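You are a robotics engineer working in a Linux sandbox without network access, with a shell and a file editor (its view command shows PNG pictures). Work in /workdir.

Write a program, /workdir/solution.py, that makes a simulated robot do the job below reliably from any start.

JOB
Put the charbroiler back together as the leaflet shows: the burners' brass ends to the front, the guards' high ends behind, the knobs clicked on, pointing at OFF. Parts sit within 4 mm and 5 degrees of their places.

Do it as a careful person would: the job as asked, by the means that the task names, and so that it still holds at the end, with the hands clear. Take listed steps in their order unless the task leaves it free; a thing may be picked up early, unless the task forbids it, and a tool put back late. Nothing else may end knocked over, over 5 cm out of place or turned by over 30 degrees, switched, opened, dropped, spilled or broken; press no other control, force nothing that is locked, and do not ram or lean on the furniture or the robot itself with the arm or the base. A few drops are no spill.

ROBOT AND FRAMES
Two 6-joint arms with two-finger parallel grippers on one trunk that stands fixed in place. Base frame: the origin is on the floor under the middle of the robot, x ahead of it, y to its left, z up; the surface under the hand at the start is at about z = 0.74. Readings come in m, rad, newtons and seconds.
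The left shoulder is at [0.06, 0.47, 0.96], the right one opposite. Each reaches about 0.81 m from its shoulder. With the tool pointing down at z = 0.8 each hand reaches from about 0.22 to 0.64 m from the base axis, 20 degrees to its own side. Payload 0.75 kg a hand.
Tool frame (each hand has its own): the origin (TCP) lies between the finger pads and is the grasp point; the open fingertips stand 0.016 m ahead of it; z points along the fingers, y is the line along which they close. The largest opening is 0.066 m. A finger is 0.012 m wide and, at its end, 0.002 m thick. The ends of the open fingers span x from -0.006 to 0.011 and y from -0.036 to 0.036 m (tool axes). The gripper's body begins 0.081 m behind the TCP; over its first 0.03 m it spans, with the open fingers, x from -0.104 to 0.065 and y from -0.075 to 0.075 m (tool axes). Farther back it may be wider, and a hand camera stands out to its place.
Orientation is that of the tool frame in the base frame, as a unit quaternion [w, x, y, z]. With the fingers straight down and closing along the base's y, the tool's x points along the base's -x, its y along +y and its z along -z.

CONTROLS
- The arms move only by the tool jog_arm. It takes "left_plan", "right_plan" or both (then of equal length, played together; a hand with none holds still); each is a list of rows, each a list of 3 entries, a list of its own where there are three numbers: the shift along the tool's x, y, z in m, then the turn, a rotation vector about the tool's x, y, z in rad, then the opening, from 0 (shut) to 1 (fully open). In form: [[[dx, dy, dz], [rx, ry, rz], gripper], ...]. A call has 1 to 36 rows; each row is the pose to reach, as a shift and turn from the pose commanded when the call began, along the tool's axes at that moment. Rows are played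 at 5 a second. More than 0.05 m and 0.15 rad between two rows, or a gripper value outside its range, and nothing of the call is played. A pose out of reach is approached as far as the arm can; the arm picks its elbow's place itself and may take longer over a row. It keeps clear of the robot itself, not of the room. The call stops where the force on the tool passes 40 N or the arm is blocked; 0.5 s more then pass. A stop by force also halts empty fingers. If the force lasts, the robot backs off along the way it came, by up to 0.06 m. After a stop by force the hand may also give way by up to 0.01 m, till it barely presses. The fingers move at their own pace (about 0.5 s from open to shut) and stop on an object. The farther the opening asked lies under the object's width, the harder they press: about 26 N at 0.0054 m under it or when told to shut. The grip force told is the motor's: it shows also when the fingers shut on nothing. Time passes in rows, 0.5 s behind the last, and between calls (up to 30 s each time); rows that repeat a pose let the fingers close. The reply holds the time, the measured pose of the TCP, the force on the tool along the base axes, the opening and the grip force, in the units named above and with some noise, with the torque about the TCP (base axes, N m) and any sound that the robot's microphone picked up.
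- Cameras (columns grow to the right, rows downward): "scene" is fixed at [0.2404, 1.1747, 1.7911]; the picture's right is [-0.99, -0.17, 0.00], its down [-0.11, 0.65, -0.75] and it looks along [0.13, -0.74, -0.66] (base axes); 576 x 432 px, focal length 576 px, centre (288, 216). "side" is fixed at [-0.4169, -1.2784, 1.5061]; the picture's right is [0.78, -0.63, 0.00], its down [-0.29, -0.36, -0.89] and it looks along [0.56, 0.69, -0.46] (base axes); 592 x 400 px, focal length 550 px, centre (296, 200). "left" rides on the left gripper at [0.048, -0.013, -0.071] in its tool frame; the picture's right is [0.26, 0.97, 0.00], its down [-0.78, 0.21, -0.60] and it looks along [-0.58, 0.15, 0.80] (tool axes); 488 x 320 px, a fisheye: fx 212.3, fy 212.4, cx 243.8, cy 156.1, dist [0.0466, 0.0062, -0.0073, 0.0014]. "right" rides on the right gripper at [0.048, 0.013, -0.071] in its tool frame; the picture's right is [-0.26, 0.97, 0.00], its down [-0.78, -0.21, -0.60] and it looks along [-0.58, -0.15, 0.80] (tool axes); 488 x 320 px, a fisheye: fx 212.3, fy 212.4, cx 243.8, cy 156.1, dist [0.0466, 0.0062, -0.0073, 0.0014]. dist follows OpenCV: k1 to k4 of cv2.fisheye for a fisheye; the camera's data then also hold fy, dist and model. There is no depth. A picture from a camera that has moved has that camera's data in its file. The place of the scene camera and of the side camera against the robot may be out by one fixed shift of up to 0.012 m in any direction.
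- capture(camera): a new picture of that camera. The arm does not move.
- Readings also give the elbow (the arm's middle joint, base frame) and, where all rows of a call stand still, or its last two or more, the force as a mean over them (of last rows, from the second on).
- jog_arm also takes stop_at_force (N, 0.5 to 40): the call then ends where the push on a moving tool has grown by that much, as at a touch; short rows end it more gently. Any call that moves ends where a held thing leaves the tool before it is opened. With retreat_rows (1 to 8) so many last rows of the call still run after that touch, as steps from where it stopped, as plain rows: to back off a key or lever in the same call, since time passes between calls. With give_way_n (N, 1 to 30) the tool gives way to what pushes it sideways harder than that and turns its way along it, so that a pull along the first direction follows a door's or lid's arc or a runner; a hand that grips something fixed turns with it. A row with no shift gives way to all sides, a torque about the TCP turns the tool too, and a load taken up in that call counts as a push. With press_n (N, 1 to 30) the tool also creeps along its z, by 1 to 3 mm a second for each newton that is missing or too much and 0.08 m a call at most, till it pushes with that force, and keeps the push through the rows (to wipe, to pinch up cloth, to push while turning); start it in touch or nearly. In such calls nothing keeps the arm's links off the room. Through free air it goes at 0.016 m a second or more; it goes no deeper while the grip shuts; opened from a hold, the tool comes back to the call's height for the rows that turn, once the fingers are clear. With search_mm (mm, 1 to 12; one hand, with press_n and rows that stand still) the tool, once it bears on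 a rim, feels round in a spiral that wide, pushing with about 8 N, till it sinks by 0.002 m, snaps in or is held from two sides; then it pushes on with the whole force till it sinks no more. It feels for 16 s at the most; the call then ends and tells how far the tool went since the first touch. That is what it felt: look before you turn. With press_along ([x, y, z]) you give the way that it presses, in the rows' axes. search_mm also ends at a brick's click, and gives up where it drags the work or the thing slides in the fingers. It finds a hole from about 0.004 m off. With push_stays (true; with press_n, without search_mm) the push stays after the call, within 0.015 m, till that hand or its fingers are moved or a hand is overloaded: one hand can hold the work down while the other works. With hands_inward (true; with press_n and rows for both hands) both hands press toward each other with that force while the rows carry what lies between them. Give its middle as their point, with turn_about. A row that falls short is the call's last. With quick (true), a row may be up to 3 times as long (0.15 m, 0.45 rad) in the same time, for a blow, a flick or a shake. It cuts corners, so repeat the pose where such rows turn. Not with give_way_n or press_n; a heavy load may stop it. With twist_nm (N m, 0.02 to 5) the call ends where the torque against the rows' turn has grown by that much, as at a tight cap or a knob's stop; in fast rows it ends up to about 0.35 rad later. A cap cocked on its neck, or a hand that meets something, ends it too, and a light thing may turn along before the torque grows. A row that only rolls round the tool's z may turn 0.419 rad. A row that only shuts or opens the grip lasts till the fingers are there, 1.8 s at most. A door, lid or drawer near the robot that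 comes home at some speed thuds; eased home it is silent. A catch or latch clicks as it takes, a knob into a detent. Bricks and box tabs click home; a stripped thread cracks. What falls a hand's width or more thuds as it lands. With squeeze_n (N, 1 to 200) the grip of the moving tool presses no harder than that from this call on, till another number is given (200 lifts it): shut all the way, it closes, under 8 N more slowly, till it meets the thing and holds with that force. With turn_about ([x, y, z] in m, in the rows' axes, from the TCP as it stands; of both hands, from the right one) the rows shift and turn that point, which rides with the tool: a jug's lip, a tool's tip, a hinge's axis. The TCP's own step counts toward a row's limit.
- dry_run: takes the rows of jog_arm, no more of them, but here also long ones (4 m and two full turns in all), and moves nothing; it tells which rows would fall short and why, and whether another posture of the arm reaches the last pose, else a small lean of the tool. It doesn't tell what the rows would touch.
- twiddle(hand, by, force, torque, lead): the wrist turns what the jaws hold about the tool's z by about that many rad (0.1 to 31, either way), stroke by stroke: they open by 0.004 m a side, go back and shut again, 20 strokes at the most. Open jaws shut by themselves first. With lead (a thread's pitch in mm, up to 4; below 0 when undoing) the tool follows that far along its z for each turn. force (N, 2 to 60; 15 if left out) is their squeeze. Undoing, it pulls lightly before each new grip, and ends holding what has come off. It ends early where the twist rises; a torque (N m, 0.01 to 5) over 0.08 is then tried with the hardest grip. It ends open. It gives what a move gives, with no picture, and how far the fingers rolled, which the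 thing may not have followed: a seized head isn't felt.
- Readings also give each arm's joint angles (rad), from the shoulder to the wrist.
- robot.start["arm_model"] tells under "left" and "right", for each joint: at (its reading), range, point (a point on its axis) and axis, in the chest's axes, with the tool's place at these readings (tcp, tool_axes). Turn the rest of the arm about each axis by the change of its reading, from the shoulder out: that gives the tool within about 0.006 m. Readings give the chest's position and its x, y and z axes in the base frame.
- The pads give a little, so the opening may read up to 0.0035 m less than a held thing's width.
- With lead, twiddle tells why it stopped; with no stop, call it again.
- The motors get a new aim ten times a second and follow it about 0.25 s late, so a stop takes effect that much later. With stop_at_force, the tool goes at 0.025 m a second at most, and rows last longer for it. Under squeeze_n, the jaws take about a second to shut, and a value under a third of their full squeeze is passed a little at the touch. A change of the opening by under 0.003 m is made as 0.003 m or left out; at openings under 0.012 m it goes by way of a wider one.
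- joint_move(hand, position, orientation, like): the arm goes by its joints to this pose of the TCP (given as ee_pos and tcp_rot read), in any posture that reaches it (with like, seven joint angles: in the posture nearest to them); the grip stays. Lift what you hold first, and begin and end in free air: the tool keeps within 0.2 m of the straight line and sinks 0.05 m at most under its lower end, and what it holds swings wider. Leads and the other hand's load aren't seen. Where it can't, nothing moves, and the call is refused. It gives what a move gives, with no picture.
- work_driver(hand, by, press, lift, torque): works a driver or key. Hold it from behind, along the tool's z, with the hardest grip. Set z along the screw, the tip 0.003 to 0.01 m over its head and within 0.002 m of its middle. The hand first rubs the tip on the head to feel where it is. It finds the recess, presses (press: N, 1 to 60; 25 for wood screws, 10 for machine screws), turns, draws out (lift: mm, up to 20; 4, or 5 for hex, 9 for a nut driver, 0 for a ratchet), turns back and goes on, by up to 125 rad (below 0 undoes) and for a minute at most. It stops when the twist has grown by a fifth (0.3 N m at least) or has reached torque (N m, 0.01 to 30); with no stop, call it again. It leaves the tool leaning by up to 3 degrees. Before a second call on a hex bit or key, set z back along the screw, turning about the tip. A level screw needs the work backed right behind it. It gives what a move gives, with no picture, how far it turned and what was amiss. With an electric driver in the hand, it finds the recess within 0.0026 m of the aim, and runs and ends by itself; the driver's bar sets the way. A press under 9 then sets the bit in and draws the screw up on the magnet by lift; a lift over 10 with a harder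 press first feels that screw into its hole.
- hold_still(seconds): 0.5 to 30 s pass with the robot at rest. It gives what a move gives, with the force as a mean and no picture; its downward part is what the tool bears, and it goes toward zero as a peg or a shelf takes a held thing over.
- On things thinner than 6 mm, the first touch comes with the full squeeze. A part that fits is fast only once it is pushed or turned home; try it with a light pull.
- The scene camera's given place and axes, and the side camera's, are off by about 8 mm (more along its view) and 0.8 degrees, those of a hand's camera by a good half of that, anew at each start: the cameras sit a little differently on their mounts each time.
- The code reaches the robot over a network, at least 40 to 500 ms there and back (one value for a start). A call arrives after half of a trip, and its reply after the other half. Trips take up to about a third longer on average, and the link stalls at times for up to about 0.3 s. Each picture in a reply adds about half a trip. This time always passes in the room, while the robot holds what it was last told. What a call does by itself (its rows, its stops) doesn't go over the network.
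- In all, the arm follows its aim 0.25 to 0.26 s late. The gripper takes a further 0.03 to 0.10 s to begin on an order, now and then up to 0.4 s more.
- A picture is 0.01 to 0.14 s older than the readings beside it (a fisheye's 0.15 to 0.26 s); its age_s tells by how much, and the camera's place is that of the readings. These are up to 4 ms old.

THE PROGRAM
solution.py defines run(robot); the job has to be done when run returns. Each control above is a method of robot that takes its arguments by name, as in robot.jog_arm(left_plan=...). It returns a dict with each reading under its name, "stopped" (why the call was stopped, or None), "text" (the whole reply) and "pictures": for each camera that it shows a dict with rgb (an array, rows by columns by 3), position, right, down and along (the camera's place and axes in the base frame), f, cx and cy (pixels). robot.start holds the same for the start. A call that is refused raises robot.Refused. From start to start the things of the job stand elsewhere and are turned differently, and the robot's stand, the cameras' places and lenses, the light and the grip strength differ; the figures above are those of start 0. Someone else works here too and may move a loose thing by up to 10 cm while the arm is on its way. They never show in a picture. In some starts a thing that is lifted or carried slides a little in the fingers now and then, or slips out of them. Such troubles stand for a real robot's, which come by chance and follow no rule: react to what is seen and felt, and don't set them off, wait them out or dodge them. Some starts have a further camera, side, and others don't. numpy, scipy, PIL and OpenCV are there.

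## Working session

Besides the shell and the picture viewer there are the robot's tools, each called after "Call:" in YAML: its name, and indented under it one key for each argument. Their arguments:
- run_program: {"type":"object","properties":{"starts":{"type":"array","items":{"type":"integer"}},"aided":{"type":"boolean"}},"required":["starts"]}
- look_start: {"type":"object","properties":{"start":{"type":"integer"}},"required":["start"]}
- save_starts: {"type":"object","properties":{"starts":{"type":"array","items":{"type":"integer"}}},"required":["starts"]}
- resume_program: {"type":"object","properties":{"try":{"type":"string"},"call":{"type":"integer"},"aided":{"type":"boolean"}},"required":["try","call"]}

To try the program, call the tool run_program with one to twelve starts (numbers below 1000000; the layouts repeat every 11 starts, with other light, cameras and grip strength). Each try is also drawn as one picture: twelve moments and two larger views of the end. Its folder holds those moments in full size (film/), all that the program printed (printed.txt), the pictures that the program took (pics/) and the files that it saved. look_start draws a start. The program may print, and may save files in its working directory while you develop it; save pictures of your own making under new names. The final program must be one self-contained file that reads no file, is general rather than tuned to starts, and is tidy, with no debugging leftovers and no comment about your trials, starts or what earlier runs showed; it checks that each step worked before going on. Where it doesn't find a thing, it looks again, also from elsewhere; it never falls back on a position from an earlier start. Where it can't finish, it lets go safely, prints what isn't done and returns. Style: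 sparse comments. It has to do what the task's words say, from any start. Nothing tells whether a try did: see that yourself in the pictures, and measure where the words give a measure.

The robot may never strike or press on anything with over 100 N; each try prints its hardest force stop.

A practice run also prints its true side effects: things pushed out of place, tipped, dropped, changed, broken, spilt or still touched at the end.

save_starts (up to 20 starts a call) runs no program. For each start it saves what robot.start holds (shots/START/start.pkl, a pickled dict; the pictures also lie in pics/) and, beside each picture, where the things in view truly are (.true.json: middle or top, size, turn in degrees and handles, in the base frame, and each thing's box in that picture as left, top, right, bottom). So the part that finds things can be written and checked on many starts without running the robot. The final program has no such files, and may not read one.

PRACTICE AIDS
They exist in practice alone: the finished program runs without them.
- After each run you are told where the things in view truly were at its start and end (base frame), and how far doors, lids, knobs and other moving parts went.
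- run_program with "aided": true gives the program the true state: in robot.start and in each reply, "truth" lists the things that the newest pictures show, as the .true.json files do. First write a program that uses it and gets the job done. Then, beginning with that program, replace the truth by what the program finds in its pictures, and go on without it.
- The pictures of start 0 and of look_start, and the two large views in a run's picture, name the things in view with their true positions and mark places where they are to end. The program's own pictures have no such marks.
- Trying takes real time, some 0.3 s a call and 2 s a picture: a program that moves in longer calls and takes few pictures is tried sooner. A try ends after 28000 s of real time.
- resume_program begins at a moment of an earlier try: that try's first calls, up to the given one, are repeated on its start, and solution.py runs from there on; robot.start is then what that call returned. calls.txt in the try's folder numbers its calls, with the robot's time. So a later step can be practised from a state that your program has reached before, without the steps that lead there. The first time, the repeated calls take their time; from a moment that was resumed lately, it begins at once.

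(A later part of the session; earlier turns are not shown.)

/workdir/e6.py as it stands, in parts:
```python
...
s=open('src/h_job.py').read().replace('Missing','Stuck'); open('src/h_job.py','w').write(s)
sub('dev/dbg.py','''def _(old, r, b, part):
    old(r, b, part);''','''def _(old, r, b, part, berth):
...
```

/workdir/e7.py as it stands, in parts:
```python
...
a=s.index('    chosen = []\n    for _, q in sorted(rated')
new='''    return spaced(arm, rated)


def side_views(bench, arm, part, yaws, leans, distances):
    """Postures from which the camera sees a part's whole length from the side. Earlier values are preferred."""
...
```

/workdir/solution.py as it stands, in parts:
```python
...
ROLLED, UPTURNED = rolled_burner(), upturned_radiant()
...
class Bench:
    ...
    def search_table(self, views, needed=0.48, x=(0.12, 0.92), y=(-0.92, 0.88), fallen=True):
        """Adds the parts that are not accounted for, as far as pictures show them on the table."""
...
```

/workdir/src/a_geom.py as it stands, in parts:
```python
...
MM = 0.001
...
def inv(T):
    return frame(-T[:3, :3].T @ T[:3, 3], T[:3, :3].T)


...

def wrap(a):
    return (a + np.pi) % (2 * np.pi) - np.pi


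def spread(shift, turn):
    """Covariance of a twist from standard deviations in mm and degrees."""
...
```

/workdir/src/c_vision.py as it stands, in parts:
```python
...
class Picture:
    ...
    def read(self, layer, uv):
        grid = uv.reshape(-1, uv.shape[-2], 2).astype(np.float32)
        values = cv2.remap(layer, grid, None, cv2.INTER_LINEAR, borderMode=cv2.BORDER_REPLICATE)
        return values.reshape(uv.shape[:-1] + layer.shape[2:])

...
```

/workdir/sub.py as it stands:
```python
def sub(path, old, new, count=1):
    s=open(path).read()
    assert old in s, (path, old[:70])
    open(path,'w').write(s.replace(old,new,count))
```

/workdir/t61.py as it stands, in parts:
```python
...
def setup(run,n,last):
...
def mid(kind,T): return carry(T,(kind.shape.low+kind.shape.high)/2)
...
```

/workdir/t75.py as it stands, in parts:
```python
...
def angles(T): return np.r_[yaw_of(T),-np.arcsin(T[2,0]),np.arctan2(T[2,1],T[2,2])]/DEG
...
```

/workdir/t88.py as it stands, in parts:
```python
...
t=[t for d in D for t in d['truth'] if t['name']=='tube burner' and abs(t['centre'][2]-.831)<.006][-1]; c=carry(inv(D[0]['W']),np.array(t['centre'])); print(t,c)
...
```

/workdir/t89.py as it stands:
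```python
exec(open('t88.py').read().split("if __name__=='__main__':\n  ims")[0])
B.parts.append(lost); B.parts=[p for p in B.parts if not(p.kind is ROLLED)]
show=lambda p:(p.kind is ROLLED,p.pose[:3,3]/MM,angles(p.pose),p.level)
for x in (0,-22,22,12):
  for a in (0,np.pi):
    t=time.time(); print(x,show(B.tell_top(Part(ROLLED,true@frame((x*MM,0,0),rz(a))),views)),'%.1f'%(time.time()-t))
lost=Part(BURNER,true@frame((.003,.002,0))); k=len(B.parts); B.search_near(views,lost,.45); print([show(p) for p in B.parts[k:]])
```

```bash
cd /workdir && grep -n "\.rim\b\|\brim\b" src/a_geom.py src/c_vision.py src/d_search.py; grep -n "\.cov\b" src/*.py | cut -c1-150; sed -n 135,182p src/a_geom.py; sed -n '/^class Edges/,/^class Fit/p' src/c_vision.py
```

```text
src/c_vision.py:83:        rim = (one != two)[i] & ~backed & np.isin(shape.kind[i], (shape.CREASE, shape.ROUND))
src/c_vision.py:84:        keep = ~hidden & (rim | (not shape.outline_only))
src/c_vision.py:85:        self.index, self.rim = i[keep], rim[keep]
src/c_vision.py:88:        self.sign = np.where(kind == shape.MARK, np.where(tone == 'white', -1, 1), self.rim & (tone == 'iron') & backlit)
src/c_vision.py:213:                self.rim_support = hit[edges.rim].mean() if edges.rim.any() else 0
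src/c_vision.py:180:        self.pose, self.cov, self.info = guess, cov, np.zeros((6, 6))
src/c_vision.py:211:                self.pose, self.info, self.cov = T, info, np.linalg.inv(info + prior)
src/e_arm.py:80:        self.cov = np.array([np.diag(d ** 2) for d in doubt])
src/e_arm.py:93:        self.cov[:, 0, 0] += np.square(1e-3 * np.asarray(milliradians))
src/e_arm.py:94:        self.cov[:, 3, 3] += np.square(0.25e-3 * np.asarray(milliradians))
src/e_arm.py:98:        gain = np.einsum('jab,jb->ja', self.cov, h) * sliding[:, None]
src/e_arm.py:102:        self.cov -= gain[:, :, None] * gain[:, None] / total[:, None, None]
src/e_arm.py:153:        self.errors, self.cov, self.sights = np.zeros(17), np.diag(self.DOUBT ** 2), []
src/e_arm.py:183:        return H @ self.cov @ H.T + self.SCATTER
src/e_arm.py:195:            self.cov = np.linalg.inv(H)
src/e_arm.py:196:            self.errors = self.errors + self.cov @ g
src/f_bench.py:25:        self.pic, self.camera, self.cov = pic, arm.camera(), arm.camera_cov()
src/f_bench.py:110:        return Fit(view.pic, shape, into @ pose, cov + A @ view.cov @ A.T, others, **options)
src/f_bench.py:260:            weight = fit.info @ np.linalg.inv(np.eye(6) + (A @ view.cov @ A.T + spread(0.7, 0.4)) @ fit.info) * (2 * fit.support) *
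        for v, tone in marks:
            up = unit(np.cross(v[1] - v[0], v[2] - v[1]))
            for k in range(len(v)):
                out = unit(np.cross(v[(k + 1) % len(v)] - v[k], up))
                edges.append((first + k, first + (k + 1) % len(v), out, up, self.MARK, tone))
            first += len(v)
        self.planes = np.vstack(planes)
        self.starts = np.cumsum([0] + [len(p) for p in planes[:-1]])
        a, b, n1, n2, kind, tone = (np.array(c) for c in zip(*edges))
        count = np.maximum(norm(self.corners[b] - self.corners[a], axis=1) // step, 1).astype(int)
        e = np.repeat(np.arange(len(a)), count)
        share = np.concatenate([(np.arange(n) + 0.5) / n for n in count])
        P = self.corners[a[e]] + share[:, None] * (self.corners[b[e]] - self.corners[a[e]])
        out, side = unit(n1 + n2)[e], unit(n1 - n2)[e]
        beyond, one, two = (self.depth(P + 0.4 * MM * d) < 0 for d in (out, side, -side))
        kind = kind[e]
        mark, hollow = kind == self.MARK, beyond & (one != two) & (kind == self.CREASE)
        keep = mark | hollow | ~(beyond | one | two) | ((kind == self.ROUND) & ~beyond)
        kind[hollow] = self.HOLLOW
        out = np.where(hollow[:, None], np.where(one[:, None], -side, side), out)
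        self.edge, self.share, self.ends = e[keep], share[keep], (a[e][keep], b[e][keep])
        self.P, self.out, self.kind, self.tone = P[keep], out[keep], kind[keep], tone[e][keep]
        self.n1, self.n2 = n1[e][keep], n2[e][keep]
        self.T = unit(self.corners[self.ends[1]] - self.corners[self.ends[0]])

    def moved(self, T):
        return Shape(*([(carry(T, v * MM) / MM, tone) for v, tone in items] for items in (self.solids, self.marks)))

    def depth(self, P):
        """How far points lie outside the nearest face plane; below zero inside."""
        return np.maximum.reduceat(P @ self.planes[:, :3].T + self.planes[:, 3], self.starts, 1).min(1)

    def distance(self, P):
        gap = np.maximum(self.bounds[:, 0] - P[:, None], P[:, None] - self.bounds[:, 1])
        boxed = np.where((gap > 0).any(2), norm(np.maximum(gap, 0), axis=2), -1)
        faced = np.maximum.reduceat(P @ self.planes[:, :3].T + self.planes[:, 3], self.starts, 1)
        return np.maximum(boxed, faced).min(1)

    def crossed(self, P, eye):
        """Whether the sight line through each point meets a solid before it, and behind it."""
        height = (P @ self.planes[:, :3].T + self.planes[:, 3]).astype(np.float32)
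        rate = ((eye - P) @ self.planes[:, :3].T).astype(np.float32)
        rate[np.abs(rate) < 1e-9] = 1e-9
        t = -height / rate
        enter = np.maximum.reduceat(np.where(rate < 0, t, -np.inf), self.starts, 1)
        leave = np.minimum.reduceat(np.where(rate > 0, t, np.inf), self.starts, 1)
        hit = enter < leave
        return (hit & (leave > 0) & (enter < 1)).any(1), (hit & (leave <= 0)).any(1)
class Edges:
    """The edges of a shape that a picture should show at pose T (shape to camera)."""

    def __init__(self, pic, shape, T, others=(), backlit=False, spacing=3.0):
        self.pic, self.shape = pic, shape
        eye = inv(T)[:3, 3]
        uv = pic.project(carry(T, shape.P))
        sight = eye - shape.P
        one, two = (shape.n1 * sight).sum(1) > 0, (shape.n2 * sight).sum(1) > 0
        facing = np.select([shape.kind == shape.ROUND, shape.kind == shape.MARK], [one != two, two], one | two)
        i = np.flatnonzero(facing & pic.shows(uv))
        cells = np.c_[shape.edge[i], uv[i] // spacing].astype(np.int64) @ (1 << 24, 1 << 12, 1)
        i = i[np.sort(np.unique(cells, return_index=True)[1])]
        lifted = shape.P[i] + shape.out[i] * 0.4 * MM
        hidden, backed = shape.crossed(lifted, eye) if len(i) else (np.zeros(0, bool),) * 2
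        for other, pose in others:
            if len(i):
                into = inv(pose) @ T
                before, behind = other.crossed(carry(into, lifted), inv(pose)[:3, 3])
                hidden, backed = hidden | before, backed | behind
        rim = (one != two)[i] & ~backed & np.isin(shape.kind[i], (shape.CREASE, shape.ROUND))
        keep = ~hidden & (rim | (not shape.outline_only))
        self.index, self.rim = i[keep], rim[keep]
        i = self.index
        kind, tone = shape.kind[i], shape.tone[i]
        self.sign = np.where(kind == shape.MARK, np.where(tone == 'white', -1, 1), self.rim & (tone == 'iron') & backlit)
        self.outward = np.where((kind == shape.MARK)[:, None], shape.n1[i], shape.out[i])
        self.edge = np.unique(shape.edge[i], return_inverse=True)[1]
        self.place(T)

    def __len__(self):
        return len(self.index)

    def place(self, T):
        P, R = self.shape.P[self.index], T[:3, :3]
        X = carry(T, P)
        self.uv = self.pic.project(X)
        slope = (self.pic.project(X[:, None] + 1e-5 * R.T) - self.uv[:, None]) / 1e-5
        self.along = unit(np.einsum('nk,nkc->nc', self.shape.T[self.index], slope))
        across = self.along[:, ::-1] * (1, -1)
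        flip = np.einsum('nk,nkc,nc->n', self.outward, slope, across) < 0
        self.across = np.where(flip[:, None], -across, across)
        g = np.einsum('nkc,nc->nk', slope, self.across)
        self.J = np.c_[g, np.cross(P, g)]

    def evidence(self, reach, step):
        """Edge strength across each point, for offsets from -reach to reach pixels."""
        pad = int(round(3 / step))
        offsets = np.arange(-int(reach / step) - pad, int(reach / step) + pad + 1) * step
        line = self.uv[:, None] + self.across[:, None] * offsets[:, None]
        band = line[:, None] + self.along[:, None, None] * np.arange(-3, 3.1, 1.5)[:, None, None]
        values = self.pic.read(self.pic.rgb, band).mean(1)
        first = gaussian_filter1d(values, 0.8 / step, axis=1, order=1) / step
        second = gaussian_filter1d(values - values.mean(1, keepdims=True), 1.0 / step, axis=1, order=2) / step ** 2
        strength = np.sqrt((first ** 2 + 1.5 * second ** 2).mean(2))
        signed = np.maximum(first.mean(2) * self.sign[:, None], 0)
        level = gaussian_filter1d(values.mean(2), 2 / step, axis=1)
        floor = 0.35 * self.pic.noise + 0.008 * level
        strength = np.where(self.sign[:, None] != 0, signed, strength)
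        floor = np.where(self.sign[:, None] != 0, floor + 0.04 * level, floor)
        inner = slice(pad, -pad)
        return offsets[inner], strength[:, inner], floor[:, inner], self.pic.shows(line)[:, inner]

    def match(self, window):
        """Offset of the likeliest edge near each point, and how clear it is (0 to 1)."""
        d, s, floor, shown = self.evidence(2.5 * window + 0.5, 0.5)
        peak = (s[:, 1:-1] >= s[:, :-2]) & (s[:, 1:-1] > s[:, 2:]) & shown[:, 1:-1]
        clear = (s ** 2 / (s ** 2 + 4 * floor ** 2))[:, 1:-1] * peak
        k = (clear * np.sqrt(s[:, 1:-1]) * np.exp(-0.5 * (d[1:-1] / window) ** 2)).argmax(1)
        n = np.arange(len(k))
        a, b, c = s[n, k], s[n, k + 1], s[n, k + 2]
        return d[k + 1] + np.clip(0.25 * (c - a) / np.maximum(2 * b - a - c, 1e-6), -0.25, 0.25), clear[n, k]

    def weights(self, offset, clear, window):
        """Inverse variances; the points of one edge share its error."""
        w = clear / (1 + (offset / window) ** 2) ** 2
        bias = 0.25 ** 2 + (0.2 * MM * norm(self.J[:, :3], axis=1)) ** 2
        return w / (0.7 ** 2 + np.bincount(self.edge, clear)[self.edge] * bias / 2)

    def search(self, cov, rng, tries):
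        """Twists within the covariance that lay the edges best on those of the picture."""
        root = np.linalg.cholesky(cov + 1e-14 * np.eye(6))
        A = self.J @ root
        reach = int(np.clip(3 * np.percentile(norm(A, axis=1), 80), 5, 45))
        _, s, floor, shown = self.evidence(reach, 1.0)
        table = s ** 2 / (s ** 2 + 9 * floor ** 2) * np.clip(s / gaussian_filter1d(s + 1e-3, 2.5, axis=1), 0, 1.6)
        table = (table - gaussian_filter1d(table, 6, axis=1)) * shown
        weight = 1 / np.sqrt(1 + np.bincount(self.edge)[self.edge] / 8)
        table = np.pad(table * weight[:, None], ((0, 0), (1, 1))).astype(np.float32)
        pick = rng.permutation(len(A))[:400]
        A, table = A[pick].astype(np.float32), table[pick]
        rows = np.arange(len(A)) * table.shape[1]
        gain = 60 / weight[pick].sum()
        sharp = A.T @ A / len(A)
        z = (rng.standard_normal((tries, 6)) * 1.2).astype(np.float32)
        z[0] = 0
        for blur, keep in ((2.5, 60), (1.6, 40), (1.0, 20), (0.6, 10), (0.6, 10)):
            soft = gaussian_filter1d(table, blur, axis=1).ravel() * max(blur, 1)
            columns = np.clip(z @ A.T + (reach + 1.5), 0, 2 * reach + 2).astype(np.int32)
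            score = gain * soft[columns + rows].sum(1) - 0.5 * (z ** 2).sum(1)
            order = np.argsort(-score)
            best = []
            while len(order) and len(best) < keep:
                best.append(z[order[0]])
                gap = z[order] - best[-1]
                order = order[((gap @ sharp) * gap).sum(1) > (0.8 * blur) ** 2]
            best = np.array(best)
            jitter = np.linalg.cholesky(np.linalg.inv(sharp / (0.45 * blur) ** 2 + 2 * np.eye(6)))
            z = np.vstack([best] * 60)
            z[len(best):] += rng.standard_normal((len(z) - len(best), 6)) @ jitter.T
        return best @ root.T


class Fit:
```

```bash
cd /workdir && python3 - <<'E'
from sub import sub
sub('src/a_geom.py','''def wrap(a):
    return (a + np.pi) % (2 * np.pi) - np.pi


''','')
sub('src/a_geom.py','''        self.edge, self.share, self.ends = e[keep], share[keep], (a[e][keep], b[e][keep])
''','''        self.edge, self.ends = e[keep], (a[e][keep], b[e][keep])
''')
sub('src/c_vision.py','''        self.pose, self.cov, self.info = guess, cov, np.zeros((6, 6))
        self.count = self.support = self.rim_support = 0
        self.surprise, self.merit = 0.0, -np.inf
        self.pull = np.zeros(6)
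''','''        self.pose, self.info = guess, np.zeros((6, 6))
        self.count, self.support, self.merit = 0, 0, -np.inf
''')
sub('src/c_vision.py','''                self.pose, self.info, self.cov = T, info, np.linalg.inv(info + prior)
                self.count, self.support, self.merit = len(edges), support, merit
                self.rim_support = hit[edges.rim].mean() if edges.rim.any() else 0
                self.surprise, self.pull = away @ prior @ away, prior @ away
                self.edges, self.hit = edges, hit
''','''                self.pose, self.info = T, info
                self.count, self.support, self.merit = len(edges), support, merit
''')
sub('src/c_vision.py','''        self.index, self.rim = i[keep], rim[keep]
        i = self.index
''','''        self.index = i = i[keep]
''')
sub('src/c_vision.py',"self.rim & (tone == 'iron')","rim[keep] & (tone == 'iron')")
for f in ('dev/dbg.py','t3.py'):
    s=open(f).read(); open(f,'w').write(("\n\n" if 'dbg' in f else "")+"def wrap(a): return (a + np.pi) % (2 * np.pi) - np.pi\n"+s)
E
./build.sh; OMP_NUM_THREADS=1 timeout 100 python3 t89.py 2>&1 | tail -4 & 
OMP_NUM_THREADS=1 timeout 100 python3 - <<'E'
exec(open('t75.py').read().split("if __name__=='__main__':\n    run")[0])
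B,lost,views,tr=setup('053_start113',113,125); k=len(B.parts); t=time.time()
B.search_table(views,.45,(.2,.6),(.1,.55)); print([(p.kind is ROLLED,p.kind.name,mid(p.kind,p.pose)/MM,angles(p.pose),p.level) for p in B.parts[k:]],[(t[0]/MM,t[1]+90) for t in tr],time.time()-t)
E
wait; grep -n "#" solution.py | grep -v "^[0-9]*:# ---" | cut -c1-170
```

```text
2565 solution.py
[(False, 'burner', array([387.9, 299.9, 752. ]), array([85.5, -0. ,  0. ]), True)] [(array([387.7, 299.4, 752. ]), 85.0)] 4.671389102935791
182:# The body's frame lies on the table under the firebox with x to the back. A part's frame lies
183:# under its middle, with x along it (to the back when it is in place).
940:    # where the hand truly is
1006:    # moving
1220:        # The robot guards its stand by the pose that it is told, not by the true one.
1228:    # single pictures
1312:    # the first survey
1791:                # Slanted fingers ride up on the part unless they bear down a little.
1954:                # Stopping twice at a corner keeps the arm from cutting it.
2010:# Hand poses as x, y (to the hand's own side), z, yaw and forward lean.
2017:# Yaws, leans and distances from which a guard or a trough shows how high it lies.
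2049:    # getting about
2065:    # finding things
2150:    # taking
2246:    # putting
2470:    # the whole
```

Call:
run_program:
  starts: [122,123,124,125,126,127,128,129,130,131,132]
  aided: false

```text
start 122: the program ran to its end; ended at 1809 s after 895 calls; force stops 0; side effects: none; picture: runs/055_start122/film.png
truly, at the start (base frame, m): tube burner middle [0.245, 0.263, 0.752], turned 27.0 degrees; flame radiant middle [0.474, 0.268, 0.753], turned -2.0 degrees; tube burner middle [0.343, 0.282, 0.752], turned -4.0 degrees; flame radiant middle [0.598, 0.252, 0.753], turned -4.0 degrees; tube burner middle [0.412, 0.251, 0.752], turned -1.0 degrees; flame radiant middle [0.678, 0.281, 0.753], turned 0.0 degrees; cast iron grate middle [0.263, -0.386, 0.752], turned 16.0 degrees; cast iron grate middle [0.374, -0.42, 0.752], turned -1.0 degrees; cast iron grate middle [0.467, -0.388, 0.752], turned 8.0 degrees; cast iron grate middle [0.573, -0.45, 0.752], turned 4.0 degrees; cast iron grate middle [0.698, -0.442, 0.752], turned 14.0 degrees; splash guard middle [0.441, 0.417, 0.781], turned -91.0 degrees; splash guard middle [0.367, 0.533, 0.781], turned -92.0 degrees; grease trough middle [0.625, -0.686, 0.76], turned -145.0 degrees; gas knob middle [0.267, -0.552, 0.755], turned -175.0 degrees; gas knob middle [0.35, -0.628, 0.755], turned -92.0 degrees
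truly, at the end (base frame, m): tube burner middle [0.519, 0.028, 0.802], turned -90.0 degrees; flame radiant middle [0.52, -0.169, 0.835], turned -90.0 degrees; tube burner middle [0.521, -0.07, 0.802], turned -90.0 degrees; flame radiant middle [0.519, 0.03, 0.835], turned 90.0 degrees; tube burner middle [0.52, -0.17, 0.802], turned -91.0 degrees; flame radiant middle [0.519, -0.071, 0.835], turned -90.0 degrees; cast iron grate middle [0.521, -0.191, 0.868], turned 90.0 degrees; cast iron grate middle [0.52, 0.048, 0.868], turned 90.0 degrees; cast iron grate middle [0.521, -0.13, 0.868], turned 90.0 degrees; cast iron grate middle [0.52, -0.011, 0.868], turned 90.0 degrees; cast iron grate middle [0.521, -0.07, 0.868], turned 90.0 degrees; splash guard middle [0.521, -0.229, 0.927], turned -90.0 degrees; splash guard middle [0.521, 0.089, 0.927], turned -90.0 degrees; grease trough middle [0.353, -0.072, 0.82], turned -90.0 degrees; gas knob middle [0.288, 0.03, 0.836], turned -92.0 degrees; gas knob middle [0.288, -0.17, 0.836], turned -90.0 degrees
a burner is not where it was seen
all parts are in place

start 123: the program ran to its end; ended at 817 s after 370 calls; force stops 0; side effects: none; picture: runs/055_start123/film.png
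truly, at the start (base frame, m): tube burner middle [0.272, 0.256, 0.752], turned 3.0 degrees; flame radiant middle [0.53, 0.305, 0.753], turned 0.0 degrees; tube burner middle [0.367, 0.326, 0.752], turned 20.0 degrees; flame radiant middle [0.615, 0.333, 0.753], turned 5.0 degrees; tube burner middle [0.46, 0.319, 0.752], turned 3.0 degrees; flame radiant middle [0.692, 0.31, 0.753], turned 0.0 degrees; cast iron grate middle [0.331, -0.361, 0.752], turned 2.0 degrees; cast iron grate middle [0.431, -0.348, 0.752], turned -5.0 degrees; cast iron grate middle [0.529, -0.345, 0.752], turned 1.0 degrees; cast iron grate middle [0.628, -0.352, 0.752], turned -5.0 degrees; cast iron grate middle [0.762, -0.427, 0.752], turned 26.0 degrees; splash guard middle [0.467, 0.497, 0.781], turned -85.0 degrees; splash guard middle [0.473, 0.629, 0.781], turned 111.0 degrees; grease trough middle [0.663, -0.637, 0.76], turned -1.0 degrees; gas knob middle [0.323, -0.551, 0.755], turned -104.0 degrees; gas knob middle [0.457, -0.526, 0.755], turned -109.0 degrees
truly, at the end (base frame, m): tube burner middle [0.569, 0.08, 0.802], turned -91.0 degrees; flame radiant middle [0.571, 0.081, 0.835], turned 90.0 degrees; tube burner middle [0.571, -0.12, 0.802], turned -91.0 degrees; flame radiant middle [0.545, -0.058, 0.825], turned -180.0 degrees; tube burner middle [0.571, -0.02, 0.802], turned -90.0 degrees; flame radiant middle [0.692, 0.31, 0.753], turned 0.0 degrees; cast iron grate middle [0.331, -0.361, 0.752], turned 2.0 degrees; cast iron grate middle [0.431, -0.348, 0.752], turned -5.0 degrees; cast iron grate middle [0.529, -0.345, 0.752], turned 1.0 degrees; cast iron grate middle [0.628, -0.352, 0.752], turned -5.0 degrees; cast iron grate middle [0.762, -0.427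, 0.752], turned 26.0 degrees; splash guard middle [0.467, 0.497, 0.781], turned -85.0 degrees; splash guard middle [0.473, 0.629, 0.781], turned 111.0 degrees; grease trough middle [0.663, -0.637, 0.76], turned -1.0 degrees; gas knob middle [0.323, -0.551, 0.755], turned -104.0 degrees; gas knob middle [0.457, -0.526, 0.755], turned -109.0 degrees
a radiant slipped out of the fingers
no radiant can be taken
not done: radiants, grates, guards, troughs, knobs

start 124: the program ran to its end; ended at 2113 s after 1059 calls; force stops 0; side effects: none; picture: runs/055_start124/film.png
truly, at the start (base frame, m): tube burner middle [0.25, 0.279, 0.752], turned 4.0 degrees; flame radiant middle [0.479, 0.31, 0.753], turned -4.0 degrees; tube burner middle [0.338, 0.29, 0.752], turned 7.0 degrees; flame radiant middle [0.562, 0.313, 0.753], turned 3.0 degrees; tube burner middle [0.4, 0.328, 0.752], turned -5.0 degrees; flame radiant middle [0.7, 0.314, 0.753], turned -170.0 degrees; cast iron grate middle [0.246, -0.357, 0.752], turned 9.0 degrees; cast iron grate middle [0.382, -0.367, 0.752], turned 5.0 degrees; cast iron grate middle [0.475, -0.338, 0.752], turned 1.0 degrees; cast iron grate middle [0.586, -0.339, 0.752], turned -2.0 degrees; cast iron grate middle [0.75, -0.237, 0.752], turned -178.0 degrees; splash guard middle [0.456, 0.466, 0.781], turned -92.0 degrees; splash guard middle [0.403, 0.566, 0.781], turned -107.0 degrees; grease trough middle [0.67, -0.588, 0.76], turned -28.0 degrees; gas knob middle [0.287, -0.523, 0.755], turned 56.0 degrees; gas knob middle [0.362, -0.54, 0.755], turned -63.0 degrees
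truly, at the end (base frame, m): tube burner middle [0.519, -0.121, 0.802], turned -90.0 degrees; flame radiant middle [0.521, 0.08, 0.835], turned -90.0 degrees; tube burner middle [0.52, -0.021, 0.802], turned -90.0 degrees; flame radiant middle [0.519, -0.121, 0.835], turned -90.0 degrees; tube burner middle [0.521, 0.081, 0.802], turned -90.0 degrees; flame radiant middle [0.521, -0.019, 0.835], turned -90.0 degrees; cast iron grate middle [0.521, -0.141, 0.868], turned 90.0 degrees; cast iron grate middle [0.521, 0.101, 0.868], turned 90.0 degrees; cast iron grate middle [0.522, -0.081, 0.868], turned 90.0 degrees; cast iron grate middle [0.52, 0.043, 0.868], turned 90.0 degrees; cast iron grate middle [0.521, -0.019, 0.868], turned 90.0 degrees; splash guard middle [0.521, -0.179, 0.927], turned -90.0 degrees; splash guard middle [0.521, 0.139, 0.927], turned -90.0 degrees; grease trough middle [0.356, -0.021, 0.82], turned 89.0 degrees; gas knob middle [0.288, 0.08, 0.836], turned -90.0 degrees; gas knob middle [0.288, -0.02, 0.836], turned -90.0 degrees
a burner is not where it was seen
the right arm fell short
a grate is not where it was seen
the right arm was stopped
a grate keeps catching at an end
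a guard caught on its wall
all parts are in place

start 125: the program ran to its end; ended at 2321 s after 974 calls; force stops 1, the hardest at 40 N; side effects: none; picture: runs/055_start125/film.png
truly, at the start (base frame, m): tube burner middle [0.266, 0.234, 0.752], turned -9.0 degrees; flame radiant middle [0.516, 0.248, 0.753], turned -2.0 degrees; tube burner middle [0.35, 0.264, 0.752], turned -10.0 degrees; flame radiant middle [0.609, 0.263, 0.753], turned -2.0 degrees; tube burner middle [0.435, 0.287, 0.752], turned 6.0 degrees; flame radiant middle [0.684, 0.277, 0.753], turned 3.0 degrees; cast iron grate middle [0.319, -0.398, 0.752], turned -14.0 degrees; cast iron grate middle [0.436, -0.408, 0.752], turned -5.0 degrees; cast iron grate middle [0.525, -0.411, 0.752], turned 0.0 degrees; cast iron grate middle [0.607, -0.384, 0.752], turned -3.0 degrees; cast iron grate middle [0.771, -0.473, 0.752], turned 153.0 degrees; splash guard middle [0.516, 0.425, 0.781], turned -93.0 degrees; splash guard middle [0.523, 0.554, 0.781], turned -98.0 degrees; grease trough middle [0.442, -0.672, 0.76], turned -166.0 degrees; gas knob middle [0.325, -0.561, 0.755], turned -91.0 degrees; gas knob middle [0.412, -0.587, 0.755], turned 176.0 degrees
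truly, at the end (base frame, m): tube burner middle [0.57, -0.072, 0.802], turned -90.0 degrees; flame radiant middle [0.571, -0.17, 0.835], turned -90.0 degrees; tube burner middle [0.569, -0.169, 0.802], turned -90.0 degrees; flame radiant middle [0.571, 0.03, 0.835], turned 90.0 degrees; tube burner middle [0.571, 0.029, 0.802], turned -90.0 degrees; flame radiant middle [0.571, -0.071, 0.835], turned -90.0 degrees; cast iron grate middle [0.571, -0.191, 0.868], turned 90.0 degrees; cast iron grate middle [0.57, 0.051, 0.868], turned 90.0 degrees; cast iron grate middle [0.571, -0.13, 0.868], turned -90.0 degrees; cast iron grate middle [0.461, -0.294, 0.752], turned -72.0 degrees; cast iron grate middle [0.571, -0.007, 0.868], turned 90.0 degrees; splash guard middle [0.516, 0.425, 0.781], turned -93.0 degrees; splash guard middle [0.523, 0.554, 0.781], turned -98.0 degrees; grease trough middle [0.442, -0.672, 0.76], turned -166.0 degrees; gas knob middle [0.325, -0.561, 0.755], turned -91.0 degrees; gas knob middle [0.412, -0.587, 0.755], turned 176.0 degrees
a radiant slipped out of the fingers
the right arm was stopped
a grate slipped out of the fingers
a grate slipped out of the fingers
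a grate slipped out of the fingers
a grate slipped out of the fingers
a grate slipped out of the fingers
a grate slipped out of the fingers
the right arm was stopped
a grate slipped out of the fingers
a grate slipped out of the fingers
a grate is not where it was seen
a grate slipped out of the fingers
a grate slipped out of the fingers
a grate slipped out of the fingers
not done: grates, guards, troughs, knobs

start 126: the program ran to its end; ended at 1997 s after 933 calls; force stops 1, the hardest at 40 N; side effects: none; picture: runs/055_start126/film.png
truly, at the start (base frame, m): tube burner middle [0.264, 0.413, 0.752], turned 11.0 degrees; flame radiant middle [0.47, 0.36, 0.753], turned 0.0 degrees; tube burner middle [0.337, 0.391, 0.752], turned -1.0 degrees; flame radiant middle [0.563, 0.355, 0.753], turned -1.0 degrees; tube burner middle [0.39, 0.333, 0.752], turned 7.0 degrees; flame radiant middle [0.658, 0.344, 0.753], turned -2.0 degrees; cast iron grate middle [0.258, -0.324, 0.752], turned -14.0 degrees; cast iron grate middle [0.378, -0.315, 0.752], turned 4.0 degrees; cast iron grate middle [0.474, -0.302, 0.752], turned -1.0 degrees; cast iron grate middle [0.555, -0.303, 0.752], turned 3.0 degrees; cast iron grate middle [0.697, -0.304, 0.752], turned 21.0 degrees; splash guard middle [0.457, 0.551, 0.781], turned -103.0 degrees; splash guard middle [0.439, 0.67, 0.781], turned -100.0 degrees; grease trough middle [0.698, -0.546, 0.76], turned 89.0 degrees; gas knob middle [0.334, -0.548, 0.755], turned -69.0 degrees; gas knob middle [0.397, -0.505, 0.755], turned -80.0 degrees
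truly, at the end (base frame, m): flame radiant middle [0.521, -0.069, 0.835], turned -90.0 degrees; tube burner middle [0.519, 0.031, 0.802], turned -90.0 degrees; flame radiant middle [0.52, 0.129, 0.835], turned -90.0 degrees; tube burner middle [0.519, -0.071, 0.802], turned -90.0 degrees; flame radiant middle [0.52, 0.031, 0.835], turned 90.0 degrees; cast iron grate middle [0.521, -0.091, 0.868], turned 90.0 degrees; cast iron grate middle [0.521, 0.152, 0.868], turned 90.0 degrees; cast iron grate middle [0.521, -0.031, 0.868], turned -90.0 degrees; cast iron grate middle [0.52, 0.091, 0.868], turned 90.0 degrees; cast iron grate middle [0.521, 0.031, 0.868], turned 90.0 degrees; splash guard middle [0.521, 0.189, 0.927], turned -90.0 degrees; splash guard middle [0.521, -0.129, 0.927], turned -90.0 degrees; grease trough middle [0.353, 0.028, 0.82], turned 90.0 degrees; gas knob middle [0.288, 0.13, 0.836], turned -90.0 degrees; gas knob middle [0.288, -0.07, 0.836], turned -90.0 degrees; gas knob middle [0.288, 0.03, 0.836], turned -91.0 degrees
a radiant is not where it was seen
all parts are in place

start 127: the program ran to its end; ended at 1826 s after 933 calls; force stops 0; side effects: none; picture: runs/055_start127/film.png
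truly, at the start (base frame, m): tube burner middle [0.263, 0.283, 0.752], turned 171.0 degrees; flame radiant middle [0.473, 0.283, 0.753], turned -1.0 degrees; tube burner middle [0.342, 0.322, 0.752], turned -2.0 degrees; flame radiant middle [0.548, 0.3, 0.753], turned -2.0 degrees; tube burner middle [0.405, 0.297, 0.752], turned 6.0 degrees; flame radiant middle [0.652, 0.382, 0.753], turned 12.0 degrees; cast iron grate middle [0.236, -0.345, 0.752], turned -1.0 degrees; cast iron grate middle [0.36, -0.356, 0.752], turned 8.0 degrees; cast iron grate middle [0.472, -0.344, 0.752], turned -7.0 degrees; cast iron grate middle [0.699, -0.322, 0.752], turned 93.0 degrees; cast iron grate middle [0.697, -0.423, 0.752], turned 97.0 degrees; splash guard middle [0.418, 0.48, 0.781], turned -93.0 degrees; splash guard middle [0.426, 0.543, 0.781], turned -89.0 degrees; grease trough middle [0.609, -0.603, 0.76], turned -15.0 degrees; gas knob middle [0.244, -0.509, 0.755], turned -144.0 degrees; gas knob middle [0.381, -0.572, 0.755], turned 119.0 degrees
truly, at the end (base frame, m): tube burner middle [0.521, -0.021, 0.802], turned -90.0 degrees; flame radiant middle [0.52, 0.08, 0.835], turned -90.0 degrees; tube burner middle [0.519, 0.079, 0.802], turned -90.0 degrees; flame radiant middle [0.519, -0.119, 0.835], turned -90.0 degrees; tube burner middle [0.52, -0.119, 0.802], turned -90.0 degrees; flame radiant middle [0.521, -0.019, 0.835], turned 90.0 degrees; cast iron grate middle [0.521, -0.141, 0.868], turned 90.0 degrees; cast iron grate middle [0.521, 0.101, 0.868], turned 90.0 degrees; cast iron grate middle [0.521, -0.08, 0.868], turned 90.0 degrees; cast iron grate middle [0.521, -0.02, 0.868], turned 90.0 degrees; cast iron grate middle [0.521,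 0.039, 0.868], turned -90.0 degrees; splash guard middle [0.521, 0.139, 0.927], turned -90.0 degrees; splash guard middle [0.521, -0.179, 0.927], turned -90.0 degrees; grease trough middle [0.355, -0.02, 0.82], turned 90.0 degrees; gas knob middle [0.288, 0.08, 0.836], turned -90.0 degrees; gas knob middle [0.288, -0.02, 0.836], turned -90.0 degrees
a grate slipped out of the fingers
a grate slipped out of the fingers
all parts are in place

start 128: the program ran to its end; ended at 1925 s after 950 calls; force stops 0; side effects: none; picture: runs/055_start128/film.png
truly, at the start (base frame, m): tube burner middle [0.243, 0.202, 0.752], turned -1.0 degrees; flame radiant middle [0.525, 0.209, 0.753], turned 3.0 degrees; tube burner middle [0.397, 0.243, 0.752], turned 0.0 degrees; flame radiant middle [0.611, 0.183, 0.753], turned 5.0 degrees; tube burner middle [0.448, 0.224, 0.752], turned -5.0 degrees; flame radiant middle [0.702, 0.22, 0.753], turned -1.0 degrees; cast iron grate middle [0.33, -0.451, 0.752], turned 11.0 degrees; cast iron grate middle [0.432, -0.432, 0.752], turned 2.0 degrees; cast iron grate middle [0.514, -0.468, 0.752], turned -2.0 degrees; cast iron grate middle [0.62, -0.445, 0.752], turned -4.0 degrees; cast iron grate middle [0.769, -0.457, 0.752], turned -9.0 degrees; splash guard middle [0.568, 0.373, 0.781], turned -84.0 degrees; splash guard middle [0.467, 0.457, 0.781], turned -85.0 degrees; grease trough middle [0.588, -0.708, 0.76], turned -94.0 degrees; gas knob middle [0.283, -0.617, 0.755], turned 109.0 degrees; gas knob middle [0.423, -0.627, 0.755], turned -123.0 degrees
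truly, at the end (base frame, m): tube burner middle [0.57, -0.12, 0.802], turned -90.0 degrees; flame radiant middle [0.571, -0.219, 0.835], turned -90.0 degrees; tube burner middle [0.57, -0.219, 0.802], turned -90.0 degrees; flame radiant middle [0.569, -0.021, 0.835], turned -90.0 degrees; tube burner middle [0.571, -0.019, 0.802], turned -90.0 degrees; flame radiant middle [0.57, -0.121, 0.835], turned -90.0 degrees; cast iron grate middle [0.571, -0.241, 0.868], turned 90.0 degrees; cast iron grate middle [0.571, 0.002, 0.868], turned -90.0 degrees; cast iron grate middle [0.57, -0.181, 0.868], turned 90.0 degrees; cast iron grate middle [0.569, -0.058, 0.868], turned -90.0 degrees; cast iron grate middle [0.571, -0.121, 0.868], turned -90.0 degrees; splash guard middle [0.569, 0.039, 0.927], turned -90.0 degrees; splash guard middle [0.571, -0.279, 0.927], turned -90.0 degrees; grease trough middle [0.403, -0.121, 0.82], turned -90.0 degrees; gas knob middle [0.338, -0.02, 0.836], turned -90.0 degrees; gas knob middle [0.338, -0.12, 0.836], turned -90.0 degrees
a grate slipped out of the fingers
all parts are in place

start 129: the program ran to its end; ended at 2094 s after 936 calls; force stops 0; side effects: none; picture: runs/055_start129/film.png
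truly, at the start (base frame, m): tube burner middle [0.307, 0.322, 0.752], turned 2.0 degrees; flame radiant middle [0.522, 0.364, 0.753], turned -5.0 degrees; tube burner middle [0.387, 0.345, 0.752], turned -4.0 degrees; flame radiant middle [0.604, 0.335, 0.753], turned 3.0 degrees; tube burner middle [0.45, 0.371, 0.752], turned 3.0 degrees; flame radiant middle [0.699, 0.343, 0.753], turned 6.0 degrees; cast iron grate middle [0.281, -0.293, 0.752], turned 164.0 degrees; cast iron grate middle [0.414, -0.3, 0.752], turned -3.0 degrees; cast iron grate middle [0.511, -0.307, 0.752], turned -5.0 degrees; cast iron grate middle [0.641, -0.29, 0.752], turned -164.0 degrees; cast iron grate middle [0.769, -0.313, 0.752], turned 9.0 degrees; splash guard middle [0.528, 0.516, 0.781], turned -90.0 degrees; splash guard middle [0.544, 0.64, 0.781], turned -130.0 degrees; grease trough middle [0.654, -0.486, 0.76], turned 176.0 degrees; gas knob middle [0.364, -0.475, 0.755], turned -72.0 degrees; gas knob middle [0.494, -0.55, 0.755], turned -112.0 degrees
truly, at the end (base frame, m): tube burner middle [0.571, 0.129, 0.802], turned -90.0 degrees; flame radiant middle [0.569, -0.07, 0.835], turned -90.0 degrees; tube burner middle [0.569, -0.071, 0.802], turned -90.0 degrees; flame radiant middle [0.57, 0.129, 0.835], turned 90.0 degrees; tube burner middle [0.569, 0.031, 0.802], turned -90.0 degrees; flame radiant middle [0.571, 0.03, 0.835], turned 90.0 degrees; cast iron grate middle [0.571, -0.091, 0.868], turned -90.0 degrees; cast iron grate middle [0.571, 0.151, 0.868], turned 90.0 degrees; cast iron grate middle [0.571, -0.03, 0.868], turned -90.0 degrees; cast iron grate middle [0.571, 0.091, 0.868], turned -90.0 degrees; cast iron grate middle [0.57, 0.03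, 0.868], turned 90.0 degrees; splash guard middle [0.572, 0.189, 0.927], turned -90.0 degrees; splash guard middle [0.571, -0.129, 0.927], turned -90.0 degrees; grease trough middle [0.403, 0.028, 0.82], turned -90.0 degrees; gas knob middle [0.338, -0.07, 0.836], turned -89.0 degrees; gas knob middle [0.338, 0.03, 0.836], turned -90.0 degrees
all parts are in place

start 130: the program ran to its end; ended at 2203 s after 965 calls; force stops 0; side effects: none; picture: runs/055_start130/film.png
truly, at the start (base frame, m): tube burner middle [0.259, 0.4, 0.752], turned 13.0 degrees; flame radiant middle [0.48, 0.339, 0.753], turned -1.0 degrees; tube burner middle [0.335, 0.333, 0.752], turned 2.0 degrees; flame radiant middle [0.555, 0.37, 0.753], turned -3.0 degrees; tube burner middle [0.4, 0.347, 0.752], turned -2.0 degrees; flame radiant middle [0.671, 0.358, 0.753], turned -3.0 degrees; cast iron grate middle [0.274, -0.329, 0.752], turned 1.0 degrees; cast iron grate middle [0.365, -0.306, 0.752], turned -5.0 degrees; cast iron grate middle [0.466, -0.286, 0.752], turned 4.0 degrees; cast iron grate middle [0.56, -0.31, 0.752], turned 0.0 degrees; cast iron grate middle [0.752, -0.357, 0.752], turned -87.0 degrees; splash guard middle [0.471, 0.527, 0.781], turned -91.0 degrees; splash guard middle [0.556, 0.594, 0.781], turned -81.0 degrees; grease trough middle [0.671, -0.553, 0.76], turned -131.0 degrees; gas knob middle [0.294, -0.531, 0.755], turned -43.0 degrees; gas knob middle [0.361, -0.515, 0.755], turned -108.0 degrees
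truly, at the end (base frame, m): tube burner middle [0.519, -0.07, 0.802], turned -90.0 degrees; flame radiant middle [0.52, 0.129, 0.835], turned -90.0 degrees; tube burner middle [0.519, 0.131, 0.802], turned -90.0 degrees; flame radiant middle [0.521, -0.069, 0.835], turned -90.0 degrees; tube burner middle [0.519, 0.031, 0.802], turned -90.0 degrees; flame radiant middle [0.521, 0.031, 0.835], turned 90.0 degrees; cast iron grate middle [0.521, -0.091, 0.868], turned 90.0 degrees; cast iron grate middle [0.521, 0.151, 0.868], turned 90.0 degrees; cast iron grate middle [0.521, -0.03, 0.868], turned -90.0 degrees; cast iron grate middle [0.521, 0.093, 0.868], turned 90.0 degrees; cast iron grate middle [0.52, 0.03, 0.868], turned 90.0 degrees; splash guard middle [0.521, 0.189, 0.927], turned -90.0 degrees; splash guard middle [0.521, -0.129, 0.927], turned -90.0 degrees; grease trough middle [0.353, 0.029, 0.82], turned -90.0 degrees; gas knob middle [0.288, 0.03, 0.836], turned -90.0 degrees; gas knob middle [0.288, -0.07, 0.836], turned -90.0 degrees
a grate does not hang right in the fingers
a trough is not where it was seen
all parts are in place

start 131: the program ran to its end; ended at 1961 s after 946 calls; force stops 0; side effects: none; picture: runs/055_start131/film.png
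truly, at the start (base frame, m): tube burner middle [0.253, 0.328, 0.752], turned 21.0 degrees; flame radiant middle [0.476, 0.312, 0.753], turned -5.0 degrees; tube burner middle [0.33, 0.31, 0.752], turned 0.0 degrees; flame radiant middle [0.565, 0.293, 0.753], turned 4.0 degrees; tube burner middle [0.395, 0.317, 0.752], turned 9.0 degrees; flame radiant middle [0.661, 0.28, 0.753], turned 1.0 degrees; cast iron grate middle [0.231, -0.341, 0.752], turned 10.0 degrees; cast iron grate middle [0.361, -0.356, 0.752], turned 8.0 degrees; cast iron grate middle [0.483, -0.349, 0.752], turned -2.0 degrees; cast iron grate middle [0.56, -0.36, 0.752], turned 0.0 degrees; cast iron grate middle [0.745, -0.377, 0.752], turned 53.0 degrees; splash guard middle [0.384, 0.483, 0.781], turned -92.0 degrees; splash guard middle [0.501, 0.576, 0.781], turned -92.0 degrees; grease trough middle [0.528, -0.652, 0.76], turned -165.0 degrees; gas knob middle [0.297, -0.572, 0.755], turned -158.0 degrees; gas knob middle [0.385, -0.552, 0.755], turned -92.0 degrees
truly, at the end (base frame, m): tube burner middle [0.52, 0.079, 0.802], turned -90.0 degrees; flame radiant middle [0.519, 0.079, 0.835], turned -90.0 degrees; tube burner middle [0.519, -0.021, 0.802], turned -90.0 degrees; flame radiant middle [0.521, -0.019, 0.835], turned 90.0 degrees; cast iron grate middle [0.52, -0.141, 0.868], turned -90.0 degrees; cast iron grate middle [0.521, 0.102, 0.868], turned 90.0 degrees; cast iron grate middle [0.521, -0.082, 0.868], turned -90.0 degrees; cast iron grate middle [0.521, 0.041, 0.868], turned 89.0 degrees; cast iron grate middle [0.52, -0.02, 0.868], turned 90.0 degrees; splash guard middle [0.521, -0.179, 0.927], turned -90.0 degrees; splash guard middle [0.52, 0.139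, 0.927], turned -90.0 degrees; grease trough middle [0.353, -0.022, 0.82], turned -90.0 degrees; gas knob middle [0.288, 0.08, 0.836], turned -90.0 degrees; gas knob middle [0.288, -0.12, 0.836], turned -90.0 degrees; gas knob middle [0.288, -0.02, 0.836], turned -90.0 degrees
all parts are in place

start 132: the program ran to its end; ended at 2158 s after 1051 calls; force stops 0; side effects: none; picture: runs/055_start132/film.png
truly, at the start (base frame, m): tube burner middle [0.237, 0.181, 0.752], turned -20.0 degrees; flame radiant middle [0.477, 0.206, 0.753], turned -3.0 degrees; tube burner middle [0.328, 0.224, 0.752], turned -9.0 degrees; flame radiant middle [0.56, 0.234, 0.753], turned 1.0 degrees; tube burner middle [0.406, 0.188, 0.752], turned 3.0 degrees; flame radiant middle [0.652, 0.233, 0.753], turned -169.0 degrees; cast iron grate middle [0.282, -0.463, 0.752], turned 10.0 degrees; cast iron grate middle [0.38, -0.46, 0.752], turned 0.0 degrees; cast iron grate middle [0.472, -0.457, 0.752], turned -2.0 degrees; cast iron grate middle [0.615, -0.457, 0.752], turned 2.0 degrees; cast iron grate middle [0.743, -0.365, 0.752], turned -160.0 degrees; splash guard middle [0.389, 0.393, 0.781], turned -93.0 degrees; splash guard middle [0.561, 0.514, 0.781], turned 57.0 degrees; grease trough middle [0.542, -0.752, 0.76], turned 164.0 degrees; gas knob middle [0.332, -0.68, 0.755], turned -136.0 degrees; gas knob middle [0.392, -0.64, 0.755], turned -90.0 degrees
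truly, at the end (base frame, m): tube burner middle [0.52, -0.12, 0.802], turned -90.0 degrees; flame radiant middle [0.521, -0.22, 0.835], turned -90.0 degrees; tube burner middle [0.52, -0.021, 0.802], turned -90.0 degrees; flame radiant middle [0.521, -0.021, 0.835], turned 90.0 degrees; flame radiant middle [0.521, -0.121, 0.835], turned -90.0 degrees; cast iron grate middle [0.52, -0.24, 0.868], turned 90.0 degrees; cast iron grate middle [0.52, 0.001, 0.868], turned -90.0 degrees; cast iron grate middle [0.521, -0.181, 0.868], turned -90.0 degrees; cast iron grate middle [0.521, -0.058, 0.868], turned -90.0 degrees; cast iron grate middle [0.52, -0.12, 0.868], turned 90.0 degrees; splash guard middle [0.521, 0.039, 0.927], turned -90.0 degrees; splash guard middle [0.521, -0.279, 0.927], turned -90.0 degrees; grease trough middle [0.356, -0.12, 0.82], turned -90.0 degrees; gas knob middle [0.288, -0.12, 0.836], turned -90.0 degrees; gas knob middle [0.288, -0.22, 0.836], turned -90.0 degrees; gas knob middle [0.288, -0.02, 0.836], turned -90.0 degrees
a burner slipped out of the fingers
a radiant slipped out of the fingers
a radiant slipped out of the fingers
a grate is not where it was seen
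a grate slipped out of the fingers
the right arm was stopped
the right arm was stopped
all parts are in place
```

```bash
cd /workdir; cp solution.py sol_055.py; ls runs/055_start125 runs/055_start125/pics | head -20; ls -la --time-style=full-iso runs/055_start1*/printed.txt | cut -c40-120; head -3 runs/055_start125/calls.txt | cut -c1-400; grep -n -i "left the tool\|force" runs/055_start125/calls.txt | cut -c1-200 | head -30
```

```text
runs/055_start125:
calls.txt
film
film.png
pics
printed.txt
solution.py

runs/055_start125/pics:
000_left.json
000_left.png
000_right.json
000_right.png
000_scene.json
000_scene.png
000_side.json
000_side.png
006_scene.json
006_scene.png
007_side.json
 13:31:07.797522912 +0000 runs/055_start122/printed.txt
 13:20:13.645552290 +0000 runs/055_start123/printed.txt
 13:34:32.705513710 +0000 runs/055_start124/printed.txt
 13:40:15.501498316 +0000 runs/055_start125/printed.txt
 13:31:12.233522713 +0000 runs/055_start126/printed.txt
 13:30:38.485524229 +0000 runs/055_start127/printed.txt
 13:31:16.717522512 +0000 runs/055_start128/printed.txt
 13:31:42.581586337 +0000 runs/055_start129/printed.txt
 13:32:28.149519304 +0000 runs/055_start130/printed.txt
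 13:30:15.405525265 +0000 runs/055_start131/printed.txt
 13:37:32.681505628 +0000 runs/055_start132/printed.txt
1 0.8 s joint_move
2 5.7 s jog_arm
3 6.5 s joint_move
```

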